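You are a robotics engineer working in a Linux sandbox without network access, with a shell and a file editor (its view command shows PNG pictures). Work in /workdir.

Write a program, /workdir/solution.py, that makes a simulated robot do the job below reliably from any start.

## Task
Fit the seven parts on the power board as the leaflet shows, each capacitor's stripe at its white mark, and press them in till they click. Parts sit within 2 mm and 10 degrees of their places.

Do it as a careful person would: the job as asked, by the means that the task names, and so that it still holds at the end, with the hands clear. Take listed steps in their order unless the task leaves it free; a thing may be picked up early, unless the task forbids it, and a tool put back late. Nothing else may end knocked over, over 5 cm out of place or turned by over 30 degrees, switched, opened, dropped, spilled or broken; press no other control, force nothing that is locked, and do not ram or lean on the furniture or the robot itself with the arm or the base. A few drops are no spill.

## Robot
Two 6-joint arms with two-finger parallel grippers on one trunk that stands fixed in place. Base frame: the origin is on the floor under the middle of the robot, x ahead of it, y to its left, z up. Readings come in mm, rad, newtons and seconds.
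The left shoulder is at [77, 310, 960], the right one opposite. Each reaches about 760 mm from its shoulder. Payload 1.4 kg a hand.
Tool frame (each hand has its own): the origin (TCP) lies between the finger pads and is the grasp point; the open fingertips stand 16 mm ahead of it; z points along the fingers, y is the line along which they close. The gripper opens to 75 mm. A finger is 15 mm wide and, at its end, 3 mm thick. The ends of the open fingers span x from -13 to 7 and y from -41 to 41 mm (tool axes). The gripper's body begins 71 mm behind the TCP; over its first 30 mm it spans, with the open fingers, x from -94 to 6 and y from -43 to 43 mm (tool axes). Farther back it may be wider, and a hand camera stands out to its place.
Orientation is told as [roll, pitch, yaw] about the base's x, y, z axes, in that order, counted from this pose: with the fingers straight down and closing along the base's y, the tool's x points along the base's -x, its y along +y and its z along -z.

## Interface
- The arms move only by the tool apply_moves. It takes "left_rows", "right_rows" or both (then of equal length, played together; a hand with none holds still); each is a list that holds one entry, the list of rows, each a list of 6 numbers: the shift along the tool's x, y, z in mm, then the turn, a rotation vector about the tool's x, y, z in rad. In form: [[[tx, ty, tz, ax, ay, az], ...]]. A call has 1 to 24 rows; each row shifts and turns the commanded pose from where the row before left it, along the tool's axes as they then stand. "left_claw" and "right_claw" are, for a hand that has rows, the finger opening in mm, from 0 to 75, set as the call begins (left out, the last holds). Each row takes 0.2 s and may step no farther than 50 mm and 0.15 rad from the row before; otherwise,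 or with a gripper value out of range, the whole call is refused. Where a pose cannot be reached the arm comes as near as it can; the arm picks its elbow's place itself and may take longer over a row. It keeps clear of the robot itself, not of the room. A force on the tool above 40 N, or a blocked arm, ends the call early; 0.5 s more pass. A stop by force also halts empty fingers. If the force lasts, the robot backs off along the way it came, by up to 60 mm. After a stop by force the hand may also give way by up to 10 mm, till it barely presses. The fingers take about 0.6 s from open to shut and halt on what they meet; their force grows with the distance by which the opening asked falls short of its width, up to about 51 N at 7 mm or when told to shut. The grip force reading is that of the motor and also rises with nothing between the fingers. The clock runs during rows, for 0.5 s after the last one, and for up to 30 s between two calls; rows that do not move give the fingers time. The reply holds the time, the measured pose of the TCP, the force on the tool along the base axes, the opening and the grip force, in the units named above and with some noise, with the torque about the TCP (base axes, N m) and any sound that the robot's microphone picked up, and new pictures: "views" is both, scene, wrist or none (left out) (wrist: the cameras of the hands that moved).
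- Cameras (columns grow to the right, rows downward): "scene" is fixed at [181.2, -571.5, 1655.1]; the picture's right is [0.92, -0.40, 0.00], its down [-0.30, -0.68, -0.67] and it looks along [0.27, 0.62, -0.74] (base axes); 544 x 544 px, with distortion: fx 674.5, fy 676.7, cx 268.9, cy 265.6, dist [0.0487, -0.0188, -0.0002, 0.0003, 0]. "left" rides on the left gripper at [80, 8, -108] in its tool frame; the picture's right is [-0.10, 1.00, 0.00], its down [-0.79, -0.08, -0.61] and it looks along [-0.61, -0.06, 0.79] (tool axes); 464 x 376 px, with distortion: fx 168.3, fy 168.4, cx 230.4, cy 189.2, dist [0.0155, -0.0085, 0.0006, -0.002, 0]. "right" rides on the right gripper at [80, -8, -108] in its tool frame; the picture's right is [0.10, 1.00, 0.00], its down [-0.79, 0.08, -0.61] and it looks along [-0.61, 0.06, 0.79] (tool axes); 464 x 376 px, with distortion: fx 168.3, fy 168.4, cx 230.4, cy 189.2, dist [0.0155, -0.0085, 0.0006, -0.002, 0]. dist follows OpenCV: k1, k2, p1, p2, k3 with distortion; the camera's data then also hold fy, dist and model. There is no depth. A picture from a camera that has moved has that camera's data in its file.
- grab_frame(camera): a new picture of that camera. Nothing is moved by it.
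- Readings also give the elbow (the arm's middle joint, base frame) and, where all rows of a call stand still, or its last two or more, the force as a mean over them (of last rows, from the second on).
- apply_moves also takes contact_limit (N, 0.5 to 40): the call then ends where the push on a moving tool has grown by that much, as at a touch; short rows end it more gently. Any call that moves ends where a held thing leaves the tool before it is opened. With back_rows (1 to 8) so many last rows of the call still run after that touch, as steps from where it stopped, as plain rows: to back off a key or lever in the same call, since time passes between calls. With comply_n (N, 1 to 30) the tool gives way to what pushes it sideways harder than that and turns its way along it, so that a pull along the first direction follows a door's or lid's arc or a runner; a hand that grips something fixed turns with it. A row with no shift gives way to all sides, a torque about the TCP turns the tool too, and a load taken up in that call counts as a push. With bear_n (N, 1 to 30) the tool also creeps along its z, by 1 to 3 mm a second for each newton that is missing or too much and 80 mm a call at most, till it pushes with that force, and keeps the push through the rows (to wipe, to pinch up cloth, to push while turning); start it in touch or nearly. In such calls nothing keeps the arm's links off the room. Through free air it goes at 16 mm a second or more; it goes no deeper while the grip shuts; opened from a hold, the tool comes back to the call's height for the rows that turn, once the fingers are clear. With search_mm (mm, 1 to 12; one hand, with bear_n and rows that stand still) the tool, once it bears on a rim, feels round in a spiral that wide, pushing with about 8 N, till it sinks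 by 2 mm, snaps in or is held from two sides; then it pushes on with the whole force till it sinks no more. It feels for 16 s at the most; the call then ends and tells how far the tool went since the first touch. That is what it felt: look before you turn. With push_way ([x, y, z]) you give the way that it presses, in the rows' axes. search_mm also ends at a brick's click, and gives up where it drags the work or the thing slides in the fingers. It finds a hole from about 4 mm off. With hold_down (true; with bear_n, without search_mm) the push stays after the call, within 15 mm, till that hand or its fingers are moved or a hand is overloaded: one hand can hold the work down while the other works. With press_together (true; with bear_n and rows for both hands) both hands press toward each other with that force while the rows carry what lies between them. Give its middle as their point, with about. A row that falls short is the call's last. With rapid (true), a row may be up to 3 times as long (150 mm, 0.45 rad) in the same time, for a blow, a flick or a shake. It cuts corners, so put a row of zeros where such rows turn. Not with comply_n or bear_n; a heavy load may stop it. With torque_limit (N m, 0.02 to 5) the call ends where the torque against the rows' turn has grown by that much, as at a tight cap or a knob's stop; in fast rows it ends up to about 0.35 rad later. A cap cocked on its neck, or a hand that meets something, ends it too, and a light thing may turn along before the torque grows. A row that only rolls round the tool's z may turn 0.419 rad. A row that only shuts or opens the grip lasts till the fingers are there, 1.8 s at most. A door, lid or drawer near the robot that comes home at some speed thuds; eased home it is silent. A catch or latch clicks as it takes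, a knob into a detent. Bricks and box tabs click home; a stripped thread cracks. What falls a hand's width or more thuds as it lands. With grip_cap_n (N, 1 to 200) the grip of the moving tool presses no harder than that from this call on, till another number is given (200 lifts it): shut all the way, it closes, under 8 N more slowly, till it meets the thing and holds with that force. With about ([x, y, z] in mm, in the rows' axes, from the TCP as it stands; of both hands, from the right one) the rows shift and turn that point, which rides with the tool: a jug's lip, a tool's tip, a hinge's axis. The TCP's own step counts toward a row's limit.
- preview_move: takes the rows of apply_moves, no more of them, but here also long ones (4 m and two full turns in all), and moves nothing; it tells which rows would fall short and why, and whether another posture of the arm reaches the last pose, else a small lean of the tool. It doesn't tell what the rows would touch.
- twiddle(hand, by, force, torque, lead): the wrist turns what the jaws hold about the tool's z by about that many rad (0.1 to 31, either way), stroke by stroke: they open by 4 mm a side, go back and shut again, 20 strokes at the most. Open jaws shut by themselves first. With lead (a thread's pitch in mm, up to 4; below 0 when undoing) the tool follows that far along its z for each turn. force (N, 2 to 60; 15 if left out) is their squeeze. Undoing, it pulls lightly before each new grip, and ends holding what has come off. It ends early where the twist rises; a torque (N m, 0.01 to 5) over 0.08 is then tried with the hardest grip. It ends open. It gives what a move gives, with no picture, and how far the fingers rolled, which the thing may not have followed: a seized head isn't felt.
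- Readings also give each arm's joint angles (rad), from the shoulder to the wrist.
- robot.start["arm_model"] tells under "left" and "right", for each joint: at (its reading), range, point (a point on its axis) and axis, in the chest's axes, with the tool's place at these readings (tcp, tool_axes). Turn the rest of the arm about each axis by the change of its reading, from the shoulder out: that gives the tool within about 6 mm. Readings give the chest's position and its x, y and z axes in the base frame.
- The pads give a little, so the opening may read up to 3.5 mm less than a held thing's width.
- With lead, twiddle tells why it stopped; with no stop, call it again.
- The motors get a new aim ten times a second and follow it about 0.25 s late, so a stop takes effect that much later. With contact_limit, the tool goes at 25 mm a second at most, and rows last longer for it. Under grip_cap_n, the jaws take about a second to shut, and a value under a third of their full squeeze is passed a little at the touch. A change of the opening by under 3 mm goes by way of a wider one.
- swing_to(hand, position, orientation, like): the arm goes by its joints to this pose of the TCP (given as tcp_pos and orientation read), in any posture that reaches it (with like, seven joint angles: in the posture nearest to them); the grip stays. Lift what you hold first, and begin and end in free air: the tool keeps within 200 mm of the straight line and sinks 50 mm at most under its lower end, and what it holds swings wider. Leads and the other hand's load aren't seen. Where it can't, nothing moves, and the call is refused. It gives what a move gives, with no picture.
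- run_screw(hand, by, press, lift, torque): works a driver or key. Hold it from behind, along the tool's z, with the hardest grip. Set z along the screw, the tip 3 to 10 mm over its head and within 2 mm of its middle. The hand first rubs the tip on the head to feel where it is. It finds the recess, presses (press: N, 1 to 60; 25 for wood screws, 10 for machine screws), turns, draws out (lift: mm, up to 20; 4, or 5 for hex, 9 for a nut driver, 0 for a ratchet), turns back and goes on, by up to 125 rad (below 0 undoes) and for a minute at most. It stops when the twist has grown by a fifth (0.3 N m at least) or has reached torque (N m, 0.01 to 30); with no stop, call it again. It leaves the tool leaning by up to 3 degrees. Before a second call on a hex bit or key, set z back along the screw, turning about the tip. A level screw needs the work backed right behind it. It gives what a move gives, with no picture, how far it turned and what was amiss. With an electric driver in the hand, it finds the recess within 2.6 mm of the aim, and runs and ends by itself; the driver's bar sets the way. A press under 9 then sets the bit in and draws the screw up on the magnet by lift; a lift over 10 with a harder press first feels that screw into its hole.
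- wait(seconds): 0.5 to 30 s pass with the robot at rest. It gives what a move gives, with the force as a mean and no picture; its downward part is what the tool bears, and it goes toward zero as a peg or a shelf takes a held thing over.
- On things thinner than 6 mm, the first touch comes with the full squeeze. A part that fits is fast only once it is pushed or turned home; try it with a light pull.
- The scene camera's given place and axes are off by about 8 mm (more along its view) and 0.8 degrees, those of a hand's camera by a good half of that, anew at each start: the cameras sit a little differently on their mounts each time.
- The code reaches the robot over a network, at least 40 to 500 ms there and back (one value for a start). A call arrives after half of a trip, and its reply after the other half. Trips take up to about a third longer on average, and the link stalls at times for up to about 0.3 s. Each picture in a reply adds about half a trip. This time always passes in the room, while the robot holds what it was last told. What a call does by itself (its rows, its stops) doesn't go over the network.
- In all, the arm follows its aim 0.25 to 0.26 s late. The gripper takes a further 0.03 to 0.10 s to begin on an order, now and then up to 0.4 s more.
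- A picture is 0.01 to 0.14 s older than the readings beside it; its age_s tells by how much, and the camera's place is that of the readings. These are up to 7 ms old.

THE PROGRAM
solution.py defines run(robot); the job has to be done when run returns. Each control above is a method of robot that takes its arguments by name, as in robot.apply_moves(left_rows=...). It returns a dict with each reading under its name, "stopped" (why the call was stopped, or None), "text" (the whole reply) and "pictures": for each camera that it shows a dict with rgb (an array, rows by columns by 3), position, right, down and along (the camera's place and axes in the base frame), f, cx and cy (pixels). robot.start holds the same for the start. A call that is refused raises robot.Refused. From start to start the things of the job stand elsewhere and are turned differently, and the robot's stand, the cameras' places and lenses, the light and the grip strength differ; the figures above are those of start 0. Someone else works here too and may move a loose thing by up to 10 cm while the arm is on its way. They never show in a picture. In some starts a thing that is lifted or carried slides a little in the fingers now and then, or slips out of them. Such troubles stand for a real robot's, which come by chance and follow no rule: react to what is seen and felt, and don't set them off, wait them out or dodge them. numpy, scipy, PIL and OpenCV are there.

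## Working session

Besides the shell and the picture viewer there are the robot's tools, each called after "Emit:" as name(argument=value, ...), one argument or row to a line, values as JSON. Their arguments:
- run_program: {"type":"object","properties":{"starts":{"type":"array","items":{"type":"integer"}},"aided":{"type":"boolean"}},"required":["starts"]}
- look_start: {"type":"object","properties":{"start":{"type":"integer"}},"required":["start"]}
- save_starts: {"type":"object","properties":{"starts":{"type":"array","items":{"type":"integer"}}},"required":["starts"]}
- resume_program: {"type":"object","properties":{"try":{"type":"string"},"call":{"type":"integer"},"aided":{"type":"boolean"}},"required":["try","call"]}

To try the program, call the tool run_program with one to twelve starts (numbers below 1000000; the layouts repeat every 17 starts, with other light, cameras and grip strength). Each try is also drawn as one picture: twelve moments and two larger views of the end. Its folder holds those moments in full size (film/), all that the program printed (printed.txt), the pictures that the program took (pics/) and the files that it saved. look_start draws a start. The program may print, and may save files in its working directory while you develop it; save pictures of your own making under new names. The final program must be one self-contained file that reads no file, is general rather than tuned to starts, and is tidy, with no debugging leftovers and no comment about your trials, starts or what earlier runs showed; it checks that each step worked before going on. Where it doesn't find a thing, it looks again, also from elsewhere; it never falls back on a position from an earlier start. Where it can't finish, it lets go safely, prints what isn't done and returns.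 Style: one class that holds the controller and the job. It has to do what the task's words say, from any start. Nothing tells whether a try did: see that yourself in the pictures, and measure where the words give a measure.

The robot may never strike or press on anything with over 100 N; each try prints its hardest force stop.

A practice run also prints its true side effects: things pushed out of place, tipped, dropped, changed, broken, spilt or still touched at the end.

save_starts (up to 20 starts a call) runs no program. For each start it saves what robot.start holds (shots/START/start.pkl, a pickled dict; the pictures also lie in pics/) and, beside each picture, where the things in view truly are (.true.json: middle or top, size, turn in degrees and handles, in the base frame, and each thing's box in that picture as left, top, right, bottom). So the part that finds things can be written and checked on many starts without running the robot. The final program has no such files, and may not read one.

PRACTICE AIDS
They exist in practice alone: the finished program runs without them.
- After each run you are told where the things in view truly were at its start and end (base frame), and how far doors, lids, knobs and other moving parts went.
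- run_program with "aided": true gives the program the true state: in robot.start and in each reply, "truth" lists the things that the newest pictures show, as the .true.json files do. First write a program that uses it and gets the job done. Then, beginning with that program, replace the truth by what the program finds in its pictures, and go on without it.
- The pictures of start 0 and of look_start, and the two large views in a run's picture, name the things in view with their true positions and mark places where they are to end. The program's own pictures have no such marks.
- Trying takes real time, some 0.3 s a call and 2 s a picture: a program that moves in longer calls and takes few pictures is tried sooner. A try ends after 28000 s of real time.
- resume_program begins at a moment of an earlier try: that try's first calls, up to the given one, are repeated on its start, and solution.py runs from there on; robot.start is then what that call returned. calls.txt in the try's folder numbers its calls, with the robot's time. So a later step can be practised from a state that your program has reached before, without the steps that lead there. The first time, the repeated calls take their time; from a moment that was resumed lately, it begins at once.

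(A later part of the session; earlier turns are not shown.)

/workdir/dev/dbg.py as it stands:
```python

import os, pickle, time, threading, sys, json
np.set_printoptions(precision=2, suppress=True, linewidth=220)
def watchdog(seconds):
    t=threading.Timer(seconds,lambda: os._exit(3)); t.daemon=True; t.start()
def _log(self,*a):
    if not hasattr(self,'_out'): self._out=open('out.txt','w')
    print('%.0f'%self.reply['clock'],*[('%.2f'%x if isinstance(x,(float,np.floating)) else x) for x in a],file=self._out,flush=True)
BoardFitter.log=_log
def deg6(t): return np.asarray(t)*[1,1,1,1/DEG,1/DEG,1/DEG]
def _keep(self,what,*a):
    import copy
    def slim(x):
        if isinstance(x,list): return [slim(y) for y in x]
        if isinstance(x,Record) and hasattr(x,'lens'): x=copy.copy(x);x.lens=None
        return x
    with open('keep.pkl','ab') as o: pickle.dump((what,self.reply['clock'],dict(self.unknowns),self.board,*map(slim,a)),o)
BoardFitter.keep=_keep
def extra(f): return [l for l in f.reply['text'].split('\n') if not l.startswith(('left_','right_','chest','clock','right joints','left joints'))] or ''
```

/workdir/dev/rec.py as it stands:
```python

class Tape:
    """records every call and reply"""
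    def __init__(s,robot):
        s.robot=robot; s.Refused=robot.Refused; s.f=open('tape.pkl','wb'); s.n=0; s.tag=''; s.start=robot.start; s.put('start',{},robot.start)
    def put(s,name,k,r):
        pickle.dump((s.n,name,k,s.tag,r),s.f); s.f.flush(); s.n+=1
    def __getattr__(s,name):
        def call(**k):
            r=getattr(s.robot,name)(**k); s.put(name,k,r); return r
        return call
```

View /tmp/m.png

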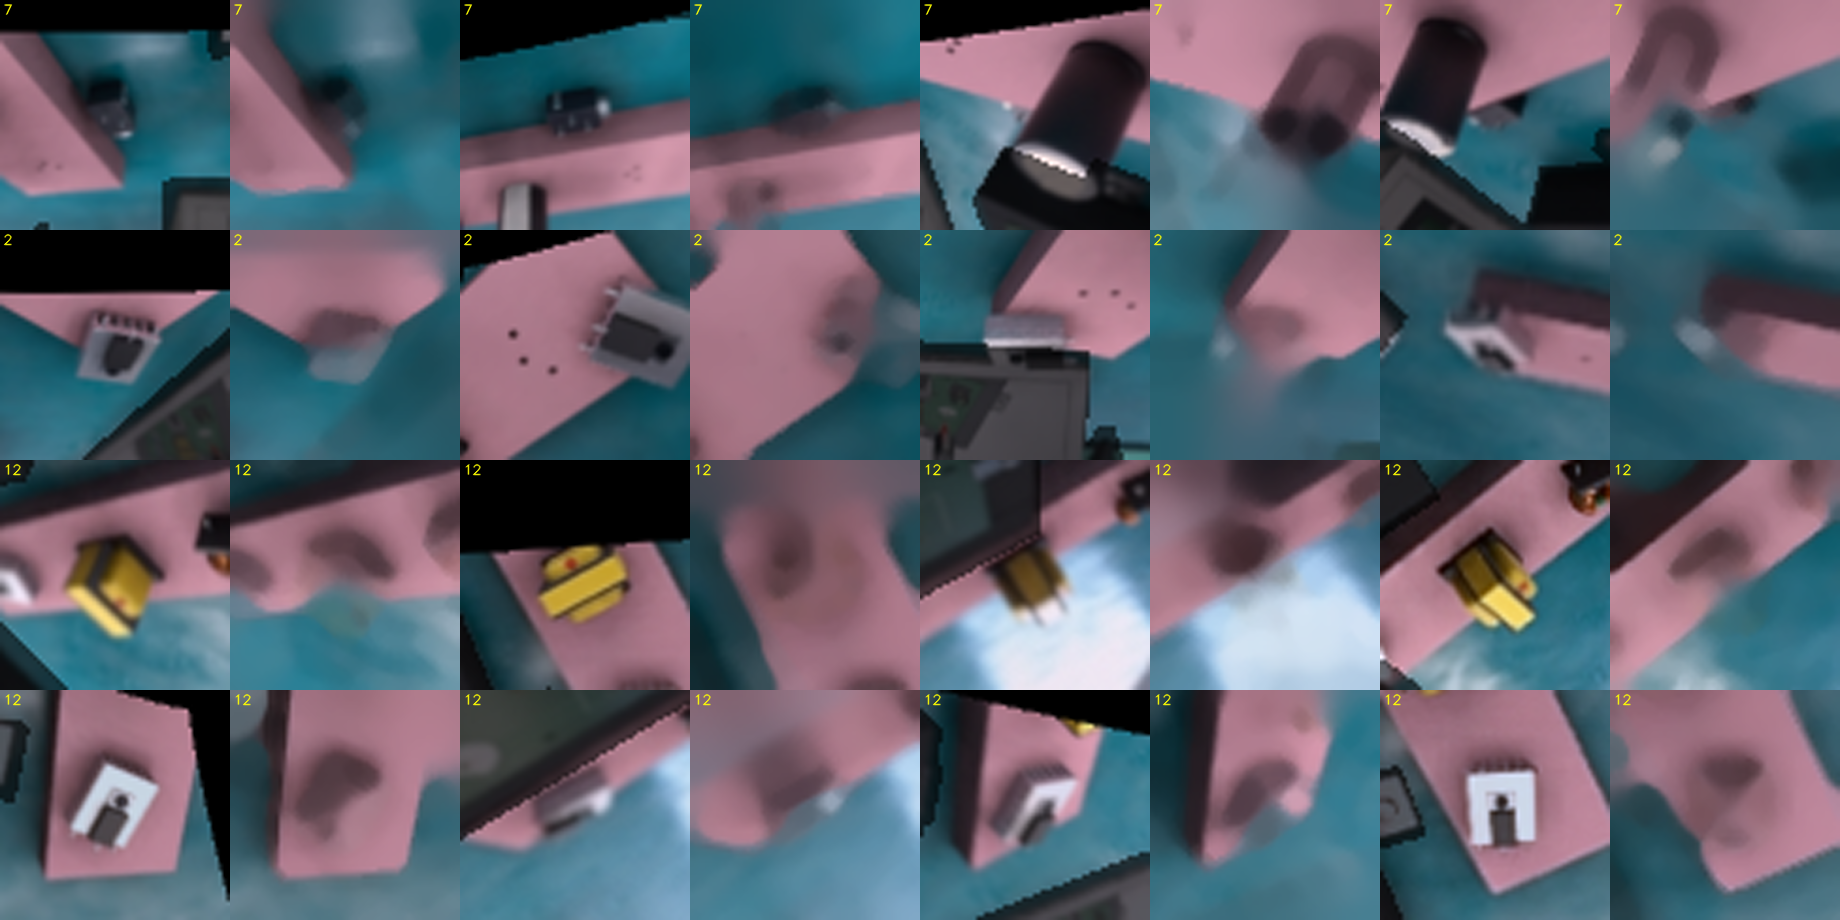

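```bash
cd /workdir; ls; ls src dev; wc -l src/*; cat dev/build.py
```

```text
dev
pics
runs
shots
solution.py
src
start0
dev:
b8.pkl
b8b.pkl
base0.py
base1.py
bfit.py
build.py
cal7.pkl
camu.py
dbg.py
ex.py
fake.py
fake2.py
lay.py
lib.py
mont.py
p1.py
p2.py
p3.py
p4.py
p5.py
p6.py
p7.py
rec.py
res.py
t1.py
t10.py
t11.py
t12.py
t13.py
t14.py
t15.py
t16.py
t17.py
t18.py
t19.py
t2.py
t20.py
t21.py
t22.py
t23.py
t24.py
t25.py
t26.py
t27.py
t28.py
t29.py
t3.py
t30.py
t31.py
t32.py
t33.py
t34.py
t35.py
t36.py
t37.py
t38.py
t39.py
t4.py
t40.py
t41.py
t42.py
t43.py
t44.py
t5.py
t6.py
t7.py
t8.py
t9.py
truth.json

src:
00_head.py
10_cam.py
20_hand.py
30_parts.py
35_grasp.py
40_fit.py
45_map.py
50_rig.py
60_plan.py
65_survey.py
70_hold.py
80_job.py
  214 src/00_head.py
  173 src/10_cam.py
   74 src/20_hand.py
  151 src/30_parts.py
   46 src/35_grasp.py
  295 src/40_fit.py
   92 src/45_map.py
  234 src/50_rig.py
  147 src/60_plan.py
  229 src/65_survey.py
  110 src/70_hold.py
    9 src/80_job.py
 1774 total
"""build.py dev <script>  |  build.py final"""
import sys,glob,re
src=''.join(open(f).read() for f in sorted(glob.glob('/workdir/src/*.py')))
if sys.argv[1]=='final':
    src=''.join(l for l in src.splitlines(True) if '#DBG' not in l)
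else:
    src+=open('/workdir/dev/dbg.py').read()+open('/workdir/dev/rec.py').read()+open(sys.argv[2]).read()
compile(src,'solution.py','exec'); open('/workdir/solution.py','w').write(src); print(len(src.splitlines()),'lines')
```

```bash
cd /workdir; cat src/00_head.py src/10_cam.py src/20_hand.py
```

```text
"""Fits the seven parts on the power board.

The hands' cameras find the board, whose print also calibrates the arms. Each part is found by fitting
a model of it to the pictures, picked up, passed to the other hand where it lies the wrong way, set
into its holes and pressed home. Lengths are in mm, angles in rad, poses are 4x4 matrices.
"""
import functools
import itertools
import math
from types import SimpleNamespace as Record

import cv2
import numpy as np
from numpy.linalg import inv, norm
from scipy.spatial import ConvexHull
from scipy.spatial.transform import Rotation

cv2.setNumThreads(1)
DEG = math.pi / 180
UP = np.array([0.0, 0.0, 1.0])
TABLE_Z, BLOCK_Z, BOARD_Z = 760.0, 776.0, 790.0
TRUNK_X = 140.0


# ---------------------------------------------------------------- geometry

def turn(vector):
    return cv2.Rodrigues(np.array(vector, float))[0]


def turn_of(matrix):
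    return cv2.Rodrigues(np.ascontiguousarray(matrix[:3, :3]))[0].ravel()


def rot_x(a):
    c, s = math.cos(a), math.sin(a)
    return np.array([[1, 0, 0], [0, c, -s], [0, s, c]])


def rot_y(a):
    c, s = math.cos(a), math.sin(a)
    return np.array([[c, 0, s], [0, 1, 0], [-s, 0, c]])


def rot_z(a):
    c, s = math.cos(a), math.sin(a)
    return np.array([[c, -s, 0], [s, c, 0], [0, 0, 1]])


def pose(rotation=None, place=(0, 0, 0)):
    result = np.eye(4)
    result[:3, 3] = place
    if rotation is not None:
        result[:3, :3] = rotation
    return result


def shift(x=0.0, y=0.0, z=0.0):
    return pose(None, (x, y, z))


def twist(six):
    return pose(turn(six[3:]), six[:3])


def twist_of(frame):
    return np.r_[frame[:3, 3], turn_of(frame)]


def carry(frame, points):
    """Points, given in a frame or in each of a stack of frames, in the outer frame."""
    if frame.ndim > 2:
        return points @ frame[:, :3, :3].swapaxes(1, 2) + frame[:, None, :3, 3]
    return np.asarray(points) @ frame[:3, :3].T + frame[:3, 3]


def unit(vector):
    return np.asarray(vector) / (norm(vector) + 1e-12)


def turn_between(a, b):
    """The shortest turn that takes direction a to direction b."""
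    axis = np.cross(a, b)
    if norm(axis) < 1e-9:
        axis = 1e-12 * np.cross(a, (0.6, 0.8, 0.1))
    return turn(axis / norm(axis) * math.atan2(norm(axis), np.dot(a, b)))


def angle_between(a, b):
    return math.atan2(norm(np.cross(a, b)), np.dot(a, b))


def skew(v):
    return np.array([[0, -v[2], v[1]], [v[2], 0, -v[0]], [-v[1], v[0], 0]])


def line(start, end, step=40.0, angle=0.13):
    """Poses along the straight way from start to end."""
    way, spin = end[:3, 3] - start[:3, 3], turn_of(start[:3, :3].T @ end[:3, :3])
    count = max(1, math.ceil(max(norm(way) / step, norm(spin) / angle)))
    return [pose(start[:3, :3] @ turn(spin * k / count), start[:3, 3] + way * k / count)
            for k in range(1, count + 1)]


# ---------------------------------------------------------------- the arms

SIDE = {"left": 1, "right": -1}
OTHER = {"left": "right", "right": "left"}
DOWN = np.diag([-1.0, 1.0, -1.0])
ROOT = {hand: np.array([60.0, 300.0 * side, 960.0]) for hand, side in SIDE.items()}
WRIST_TO_TCP = np.array([44.0, 0.0, 166.3])
UPPER_ARM, FOREARM, FOREARM_BEND = 264.0, math.hypot(245, 60), math.atan2(60, 245)
LOWEST = np.array([-2.5, -1.536, 0.26, -1.536, -1.536, -2.059])
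HIGHEST = np.array([2.5, 2.059, 3.054, 1.536, 1.536, 2.059])
DEAD_BAND = np.array([0.0045, 0.013, 0.009, 0.008, 0.005, 0.006])
PLAY = 0.003
# Spread and usual value of an arm's unknowns: joint zeros, sag per N m, play, base pose, camera mount.
SPREAD = np.r_[[0.03] * 6, 1e-5, 3e-4, 8e-4, 2e-3, 2e-3, 2e-3, 1e-3, [4e-4] * 5,
               [2.0] * 3, [0.008] * 3, 4.0, 4.0, 8.0, [0.01] * 3]
USUAL = np.r_[[0] * 6, 0, 5e-4, 1.7e-3, 5.5e-3, 6e-3, 6e-3, -2.8e-3, -5e-4, 0, 0, -7e-4, -8e-4, [0] * 12]


def tool_pose(place, yaw=0.0, pitch=0.0, roll=0.0):
    """The fingers point down, then lean forward by pitch, and the whole is turned by yaw."""
    return pose(rot_z(yaw) @ rot_y(-pitch) @ rot_x(roll) @ DOWN, place)


def chain(hand, q):
    """A point on each joint's axis, the axes, and the tool's pose."""
    yaw = rot_z(q[0])
    upper, fore, wrist = yaw @ rot_y(q[1]), yaw @ rot_y(q[1] + q[2] - math.pi / 2), yaw @ rot_y(sum(q[1:4]) - math.pi)
    shoulder = ROOT[hand] + 20 * yaw[:, 0]
    elbow = shoulder + UPPER_ARM * upper[:, 2]
    knuckle = elbow + fore @ (245, 0, 60)
    centre = knuckle - 74 * wrist[:, 2]
    tool = wrist @ rot_x(q[4]) @ rot_z(q[5]) @ DOWN
    points = np.array([ROOT[hand], shoulder, elbow, knuckle, centre, centre])
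    axes = np.array([UP, yaw[:, 1], yaw[:, 1], yaw[:, 1], wrist[:, 0], -tool[:, 2]])
    return points, axes, pose(tool, centre + tool @ WRIST_TO_TCP)


def forward(hand, q):
    return chain(hand, q)[2]


def solve(hand, frames):
    """The joint angles of a tool pose, or of a stack of them, whatever the joints' stops; nan if it is too far."""
    m = np.moveaxis(frames[..., :3, :3] @ DOWN, (-2, -1), (0, 1))
    x, y, z = np.moveaxis(frames[..., :3, 3] - frames[..., :3, :3] @ WRIST_TO_TCP - ROOT[hand], -1, 0)
    yaw = np.arctan2(y, x)
    ahead, aside = np.cos(yaw) * m[0] + np.sin(yaw) * m[1], np.cos(yaw) * m[1] - np.sin(yaw) * m[0]
    pitch = np.arctan2(ahead[2], m[2, 2])
    out, high = np.hypot(x, y) + 74 * np.sin(pitch) - 20, z + 74 * np.cos(pitch)
    bend = (out * out + high * high - UPPER_ARM ** 2 - FOREARM ** 2) / (2 * UPPER_ARM * FOREARM)
    bend = np.arccos(np.where(abs(bend) > 1, np.nan, bend))
    lean = np.arctan2(out, high) - np.arctan2(FOREARM * np.sin(bend), UPPER_ARM + FOREARM * np.cos(bend))
    elbow = bend + FOREARM_BEND
    return np.stack([yaw, lean, elbow, pitch + math.pi - lean - elbow,
                     -np.arctan2(aside[2], np.hypot(aside[0], aside[1])), np.arctan2(aside[0], aside[1])], -1)


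def leeway(q):
    """How far the joints are from the nearest stop."""
    return np.nan_to_num(np.minimum(q - LOWEST, HIGHEST - q).min(-1), nan=-1.0)


def inverse(hand, frame, margin=0.0):
    """The joint angles of a tool pose; None where the arm can't take it with that margin to its stops."""
    q = solve(hand, frame)
    return q if leeway(q) >= margin else None


def jacobian(hand, q, point):
    """How a point on the tool shifts and how the tool turns with each joint."""
    points, axes, _ = chain(hand, q)
    return np.vstack([np.cross(axes, point - points).T, axes.T])


def gravity_torque(hand, q):
    points, axes, tool = chain(hand, q)
    masses = np.array([1.4, 1.0, 0.45, 0.35, 0.55]) * 9.81e-3
    centres = np.array([(points[1] + points[2]) / 2, (points[2] + points[3]) / 2, 0.3 * points[3] + 0.7 * points[4],
                        points[4] + 10 * tool[:3, 2], points[4] + tool[:3, :3] @ (8, 0, 75)])
    borne = np.triu(np.ones((6, 6)))[:, 1:] * masses
    lever = borne @ centres - borne.sum(1)[:, None] * points
    return lever[:, 0] * axes[:, 1] - lever[:, 1] * axes[:, 0]


def joint_error(hand, unknowns, q, slack):
    """By how much the links stand off their motors' readings."""
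    return unknowns[:6] + unknowns[6:12] * gravity_torque(hand, q) + unknowns[12:18] * slack


def base_error(hand, unknowns):
    return pose(None, ROOT[hand]) @ twist(unknowns[18:24]) @ pose(None, -ROOT[hand])


def true_pose(hand, unknowns, q, slack):
    return base_error(hand, unknowns) @ forward(hand, q + joint_error(hand, unknowns, q, slack))


def joint_line(hand, start, end, step=45.0, angle=0.14):
    """Joint angles along the straight way in joint space, near enough to each other for one row each."""
    count = max(1, math.ceil(abs(end - start).max() / angle))
    while True:
        way = [start + (end - start) * k / count for k in range(count + 1)]
        frames = [forward(hand, q) for q in way]
        longest = max(max(norm(a[:3, 3] - b[:3, 3]) / step, norm(turn_of(a[:3, :3].T @ b[:3, :3])) / angle)
                      for a, b in zip(frames, frames[1:]))
        if longest <= 1:
            return way[1:]
        count = max(count + 1, int(count * longest))


# ---------------------------------------------------------------- cameras

def blur(image, sigma):
    return cv2.GaussianBlur(image, (0, 0), sigma)


def make_lens(picture):
    """A camera's inner data, with the ray of every pixel."""
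    matrix = np.array([[picture["f"], 0, picture["cx"]], [0, picture["fy"], picture["cy"]], [0, 0, 1.0]])
    dist = np.array(picture["dist"], float)
    rows, columns = picture["rgb"].shape[:2]
    grid = np.dstack(np.meshgrid(np.arange(columns), np.arange(rows))).reshape(-1, 1, 2).astype(float)
    rays = cv2.undistortPointsIter(grid, matrix, dist, None, None, (3, 20, 1e-6))
    straight = cv2.initUndistortRectifyMap(matrix, dist, None, matrix, (columns, rows), cv2.CV_32FC1)
    return Record(matrix=matrix, dist=dist, f=picture["f"], size=(columns, rows), straight=straight,
                  rays=rays.reshape(rows, columns, 2).astype(np.float32))


def balanced(view):
    return view.rgb / view.white.astype(np.float32)


def camera_pose(picture):
    axes = np.c_[picture["right"], picture["down"], picture["along"]]
    return pose(Rotation.from_matrix(axes).as_matrix(), picture["position"])


def project(lens, camera, points):
    """Pixels of points; those behind the camera or far to its side get a place outside the picture."""
    local = (np.reshape(points, (-1, 3)) - camera[:3, 3]) @ camera[:3, :3]
    depth = np.maximum(local[:, 2], 1e-3)
    x, y = local[:, 0] / depth, local[:, 1] / depth
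    k1, k2, p1, p2, k3 = lens.dist
    r = np.minimum(x * x + y * y, 3.6)
    gain = 1 + r * (k1 + r * (k2 + r * k3))
    pixels = np.c_[x * gain + 2 * p1 * x * y + p2 * (r + 2 * x * x), y * gain + p1 * (r + 2 * y * y) + 2 * p2 * x * y]
    pixels = pixels * lens.matrix[(0, 1), (0, 1)] + lens.matrix[:2, 2]
    pixels[r >= 3.6] = -999
    return pixels


def in_picture(lens, pixels, border=2):
    return ((pixels >= border) & (pixels <= np.array(lens.size) - 1 - border)).all(-1)


def fine_rays(lens, box, factor):
    """Rays through a grid that is factor times finer than the pixels of box (left, top, right, bottom)."""
    left, top, right, bottom = box
    return cv2.resize(lens.rays[top:bottom, left:right], None, fx=factor, fy=factor, interpolation=cv2.INTER_LINEAR)


def on_plane(rays, camera, height=0.0):
    """Where rays meet a level plane: x, y and depth."""
    r = camera[:3, :3].astype(np.float32)
    way = [rays[..., 0] * r[i, 0] + rays[..., 1] * r[i, 1] + r[i, 2] for i in range(3)]
    depth = np.float32(height - camera[2, 3]) / np.minimum(way[2], -1e-3)
    return depth * way[0] + np.float32(camera[0, 3]), depth * way[1] + np.float32(camera[1, 3]), depth


def from_above(lens, camera, image, xs, ys, height):
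    """The picture as a map of a level plane."""
    cells = np.c_[(xs[1] - xs[0], 0, 0), (0, ys[1] - ys[0], 0), (xs[0], ys[0], height) - camera[:3, 3]]
    warp = lens.matrix @ camera[:3, :3].T @ cells
    result = cv2.warpPerspective(cv2.remap(image, *lens.straight, cv2.INTER_LINEAR), warp, (len(xs), len(ys)),
                                 flags=cv2.INTER_LINEAR | cv2.WARP_INVERSE_MAP)
    result[warp[2, 0] * np.arange(len(xs)) + warp[2, 1] * np.arange(len(ys))[:, None] + warp[2, 2] < 1] = 0
    return result


def aimed_camera(target, distance, elevation, bearing, high, wide, spin):
    """A hand camera's place and its tool's axes, for a look at target. The angles are in degrees:
    high and wide tell where in the picture the target appears, spin rolls the hand about the line of sight."""
    aim = rot_z(bearing * DEG) @ rot_y((elevation - 90) * DEG) @ DOWN
    return pose(aim @ rot_z(spin * DEG) @ rot_y((37.6 - high) * DEG) @ rot_x(wide * DEG), target - distance * aim[:, 2])


# ---------------------------------------------------------------- the board's print

PRINT_SCALE = 8
OUTLINES = [(0, 20, 31.7, 27.7), (-43, -26, 23.7, 15.7), (3, -26.3, 25.7, 16.3), (52.4, -28, 24, 14.8)]
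RINGS = [(-44, 20, 11.85, 14.1), (44, 29, 7.35, 9.7), (44, 2, 7.35, 9.7)]
HOLES = [(-44, 25), (-44, 15), (-4, 30), (4, 30), (-9, 10), (9, 10), (44, 31.5), (44, 26.5), (44, 4.5), (44, -0.5),
         (-50.5, -26), (-35.5, -26), (-6, -27.5), (12, -27.5), (3, -32), (45, -28), (55, -28), (50, -32.5)]
CHIPS = [(-23, -8), (-18, -8), (27, -8), (27, 16), (27, 36)]


def draw_print():
    """The board's white print and pads, over 140 x 100 mm about its middle."""
    image = np.zeros((200 * PRINT_SCALE, 280 * PRINT_SCALE), np.uint8)

    def fill(points, shade):
        pixels = (np.array(points) + (70, 50)) * 2 * PRINT_SCALE - 0.5
        cv2.fillPoly(image, [np.round(pixels * 16).astype(np.int32)], shade, 8, 4)

    def arc(u, v, radius, half=math.pi):
        return [(u + radius * math.sin(a), v - radius * math.cos(a)) for a in np.linspace(-half, half, 60)]

    def box(u, v, width, height):
        return [(u + a * width / 2, v + b * height / 2) for a, b in ((-1, -1), (1, -1), (1, 1), (-1, 1))]

    for u, v, width, height in OUTLINES:
        fill(box(u, v, width + 0.6, height + 0.6), 255)
        fill(box(u, v, width - 0.6, height - 0.6), 0)
    for u, v, radius, reach in RINGS:
        fill(arc(u, v, radius + 0.3), 255)
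        fill(arc(u, v, radius - 0.3), 0)
        fill([(u, v)] + arc(u, v, reach, 55 * DEG), 255)
    for u, v in HOLES:
        fill(arc(u, v, 2.0), 170)
        fill(arc(u, v, 1.1), 0)
    for u, v in CHIPS:
        fill(box(u, v, 1.6, 3.2), 170)
    fill(arc(0, 3.5, 1.8), 190)
    return blur(cv2.resize(image, None, fx=0.5, fy=0.5, interpolation=cv2.INTER_AREA).astype(np.float32) / 255, 1.0)


PRINT = draw_print()


def search_print(lens, camera, red, reach, yaws, heights):
    """Coarse match of the print near where camera (its pose in the board's frame) expects it."""
    def detail(image):
        return blur(image, 1.2) - blur(image, 4)

    pattern = detail(cv2.resize(PRINT, (140, 100), interpolation=cv2.INTER_AREA))[10:-10, 6:-6]
    xs, ys = np.arange(-64 - reach, 64 + reach) + 0.5, np.arange(-40 - reach, 40 + reach) + 0.5
    best = (-1.0, camera)
    for height, yaw in itertools.product(heights, yaws):
        trial = pose(rot_z(yaw), (0, 0, height)) @ camera
        seen = np.clip(detail(from_above(lens, trial, red, xs, ys, 0.0)), -0.03, 0.08)
        scores = cv2.matchTemplate(seen, pattern, cv2.TM_CCOEFF_NORMED)
        row, column = np.unravel_index(scores.argmax(), scores.shape)
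        if scores.max() > best[0]:
            best = (scores.max(), shift(reach - column, reach - row) @ trial)
    return best[1]


def align_print(lens, camera, red, hidden, sigmas):
    """Refines the camera's pose in the board's frame. Gives it, its covariance and the match; None if unseen."""
    for sigma in np.repeat(sigmas, 2):
        u, v, depth = on_plane(lens.rays, camera)
        inside = (abs(u) < 64) & (abs(v) < 39) & ~hidden
        if inside.sum() < 500:
            return None
        left, top, width, height = cv2.boundingRect(inside.astype(np.uint8))
        crop = np.s_[top:top + height, left:left + width]
        mask = cv2.erode(inside[crop].astype(np.float32), np.ones((3, 3)), borderValue=0)
        near, wide, used = blur(mask, sigma) + 1e-6, blur(mask, 2 * sigma + 2) + 1e-6, mask > 0
        if used.sum() < 300:
            return None

        def band(image):
            return (blur(image * mask, sigma) / near - blur(image * mask, 2 * sigma + 2) / wide)[used]

        u, v, _ = on_plane(fine_rays(lens, (left, top, left + width, top + height), 3), camera)
        drawn = cv2.remap(PRINT, (u + 70) * PRINT_SCALE - 0.5, (v + 50) * PRINT_SCALE - 0.5, cv2.INTER_LINEAR)
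        drawn = blur(cv2.resize(drawn, (width, height), interpolation=cv2.INTER_AREA), 0.8)
        x, y, z = lens.rays[crop][..., 0], lens.rays[crop][..., 1], depth[crop]
        gy, gx = (g * np.float32(lens.f) for g in np.gradient(drawn))
        slopes = np.stack([band(s) for s in (gx / z, gy / z, -(gx * x + gy * y) / z, -gx * x * y - gy * (1 + y * y),
                                             gx * (1 + x * x) + gy * x * y, gy * x - gx * y)], 1).astype(float)
        expected, seen = band(drawn), band(red[crop])
        gain = expected @ seen / (expected @ expected + 1e-9)
        if gain < 0.02:
            return None
        miss = seen / gain - expected
        weight = 1 / (1 + (miss / 0.12) ** 2)
        normal = slopes.T @ (slopes * weight[:, None]) + 1e-6 * np.eye(6)
        camera = camera @ twist(np.linalg.solve(normal, slopes.T @ (miss * weight)))
    match = expected @ seen / math.sqrt((expected @ expected) * (seen @ seen))
    return camera, inv(normal) * np.mean(weight * miss ** 2) * 40, match


# ---------------------------------------------------------------- the hand's shape, in its tool frame

TIP_Z, FLAT_X, PALM_Z = 15.5, 6.5, -62.0
FINGER_Z = np.array([PALM_Z, -52, -40, -30, -19, -9, 0, 6, 11, TIP_Z])
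FINGER_BACK = np.array([-97, -82, -61, -49, -38, -28.5, -20, -14.5, -10, -5.5])
FINGER_THICK = np.array([23.5, 23.5, 19, 15, 10.5, 7, 4.7, 3.7, 3.2, 2.8])


def outside(*beyond):
    """The distance from a shape, given how far a point lies beyond its bounds in ways square to each other."""
    farthest = functools.reduce(np.maximum, beyond)
    return np.where(farthest > 0, np.sqrt(sum(np.maximum(part, 0) ** 2 for part in beyond)), farthest)


def box_distance(points, half):
    return outside(*(abs(points[..., k]) - half[k] for k in range(len(half))))


def box_points(half, spacing):
    """Points on the faces of a box about the origin."""
    grid = np.array(list(itertools.product(*(np.linspace(-h, h, math.ceil(2 * h / spacing) + 1) for h in half))))
    return grid[box_distance(grid, np.array(half)) > -1e-6]


def hand_boxes(hand, opening):
    """Middles and half sizes of the palm, the motor, the camera's stalk and the camera."""
    side = SIDE[hand]
    return (np.array([(-45, 0, -82), (-44, 0, -150), (28, 4 * side, -118), (81, 8 * side, -114)], float),
            np.array([(52, max(46, opening / 2 + 24), 20), (29, 29, 50), (45, 9, 7), (15, 12, 15)], float))


def off_pad(x, z):
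    """How far a point lies outside the outline of the fingers, seen along the line that they close on."""
    along = np.maximum(np.maximum(z - TIP_Z, PALM_Z - z), (np.interp(z, FINGER_Z, FINGER_BACK) - x) * 0.72)
    return outside(along, x - FLAT_X)


def finger_distance(points, opening):
    x, y, z = points[..., 0], abs(points[..., 1]) - opening / 2, points[..., 2]
    return outside(off_pad(x, z), np.maximum(-y, (y - np.interp(z, FINGER_Z, FINGER_THICK)) * 0.95))


def body_distance(points, hand, opening):
    return np.min([box_distance(points - middle, half) for middle, half in zip(*hand_boxes(hand, opening))], 0)


def hand_distance(points, hand, opening):
    return np.minimum(finger_distance(points, opening), body_distance(points, hand, opening))


def finger_points(opening):
    x = FLAT_X + (FINGER_BACK - FLAT_X) * np.array([0, 0.33, 0.67, 1])[:, None, None]
    y = (opening / 2 + FINGER_THICK * np.array([0, 1, 0, 1])[:, None]) * np.array([1, 1, -1, -1])[:, None]
    return np.stack(np.broadcast_arrays(x, y, FINGER_Z), -1).reshape(-1, 3)


@functools.lru_cache(None)
def body_points(hand, opening):
    return np.vstack([middle + box_points(half, 36) for middle, half in zip(*hand_boxes(hand, opening))])


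@functools.lru_cache(None)
def hand_points(hand, opening):
    return np.vstack([finger_points(opening), body_points(hand, opening)])


def arm_balls(hand, q):
    """Middles and radii of balls that cover the arm from its shoulder to its wrist."""
    _, shoulder, elbow, knuckle, wrist, _ = chain(hand, q)[0]
    middles = np.vstack([np.linspace(shoulder, elbow, 5), np.linspace(elbow, knuckle, 6)[1:],
                         (knuckle + wrist) / 2, wrist])
    return middles, np.array([55, 50, 50, 50, 62, 58, 52, 48, 46, 48, 48, 44.0])
```

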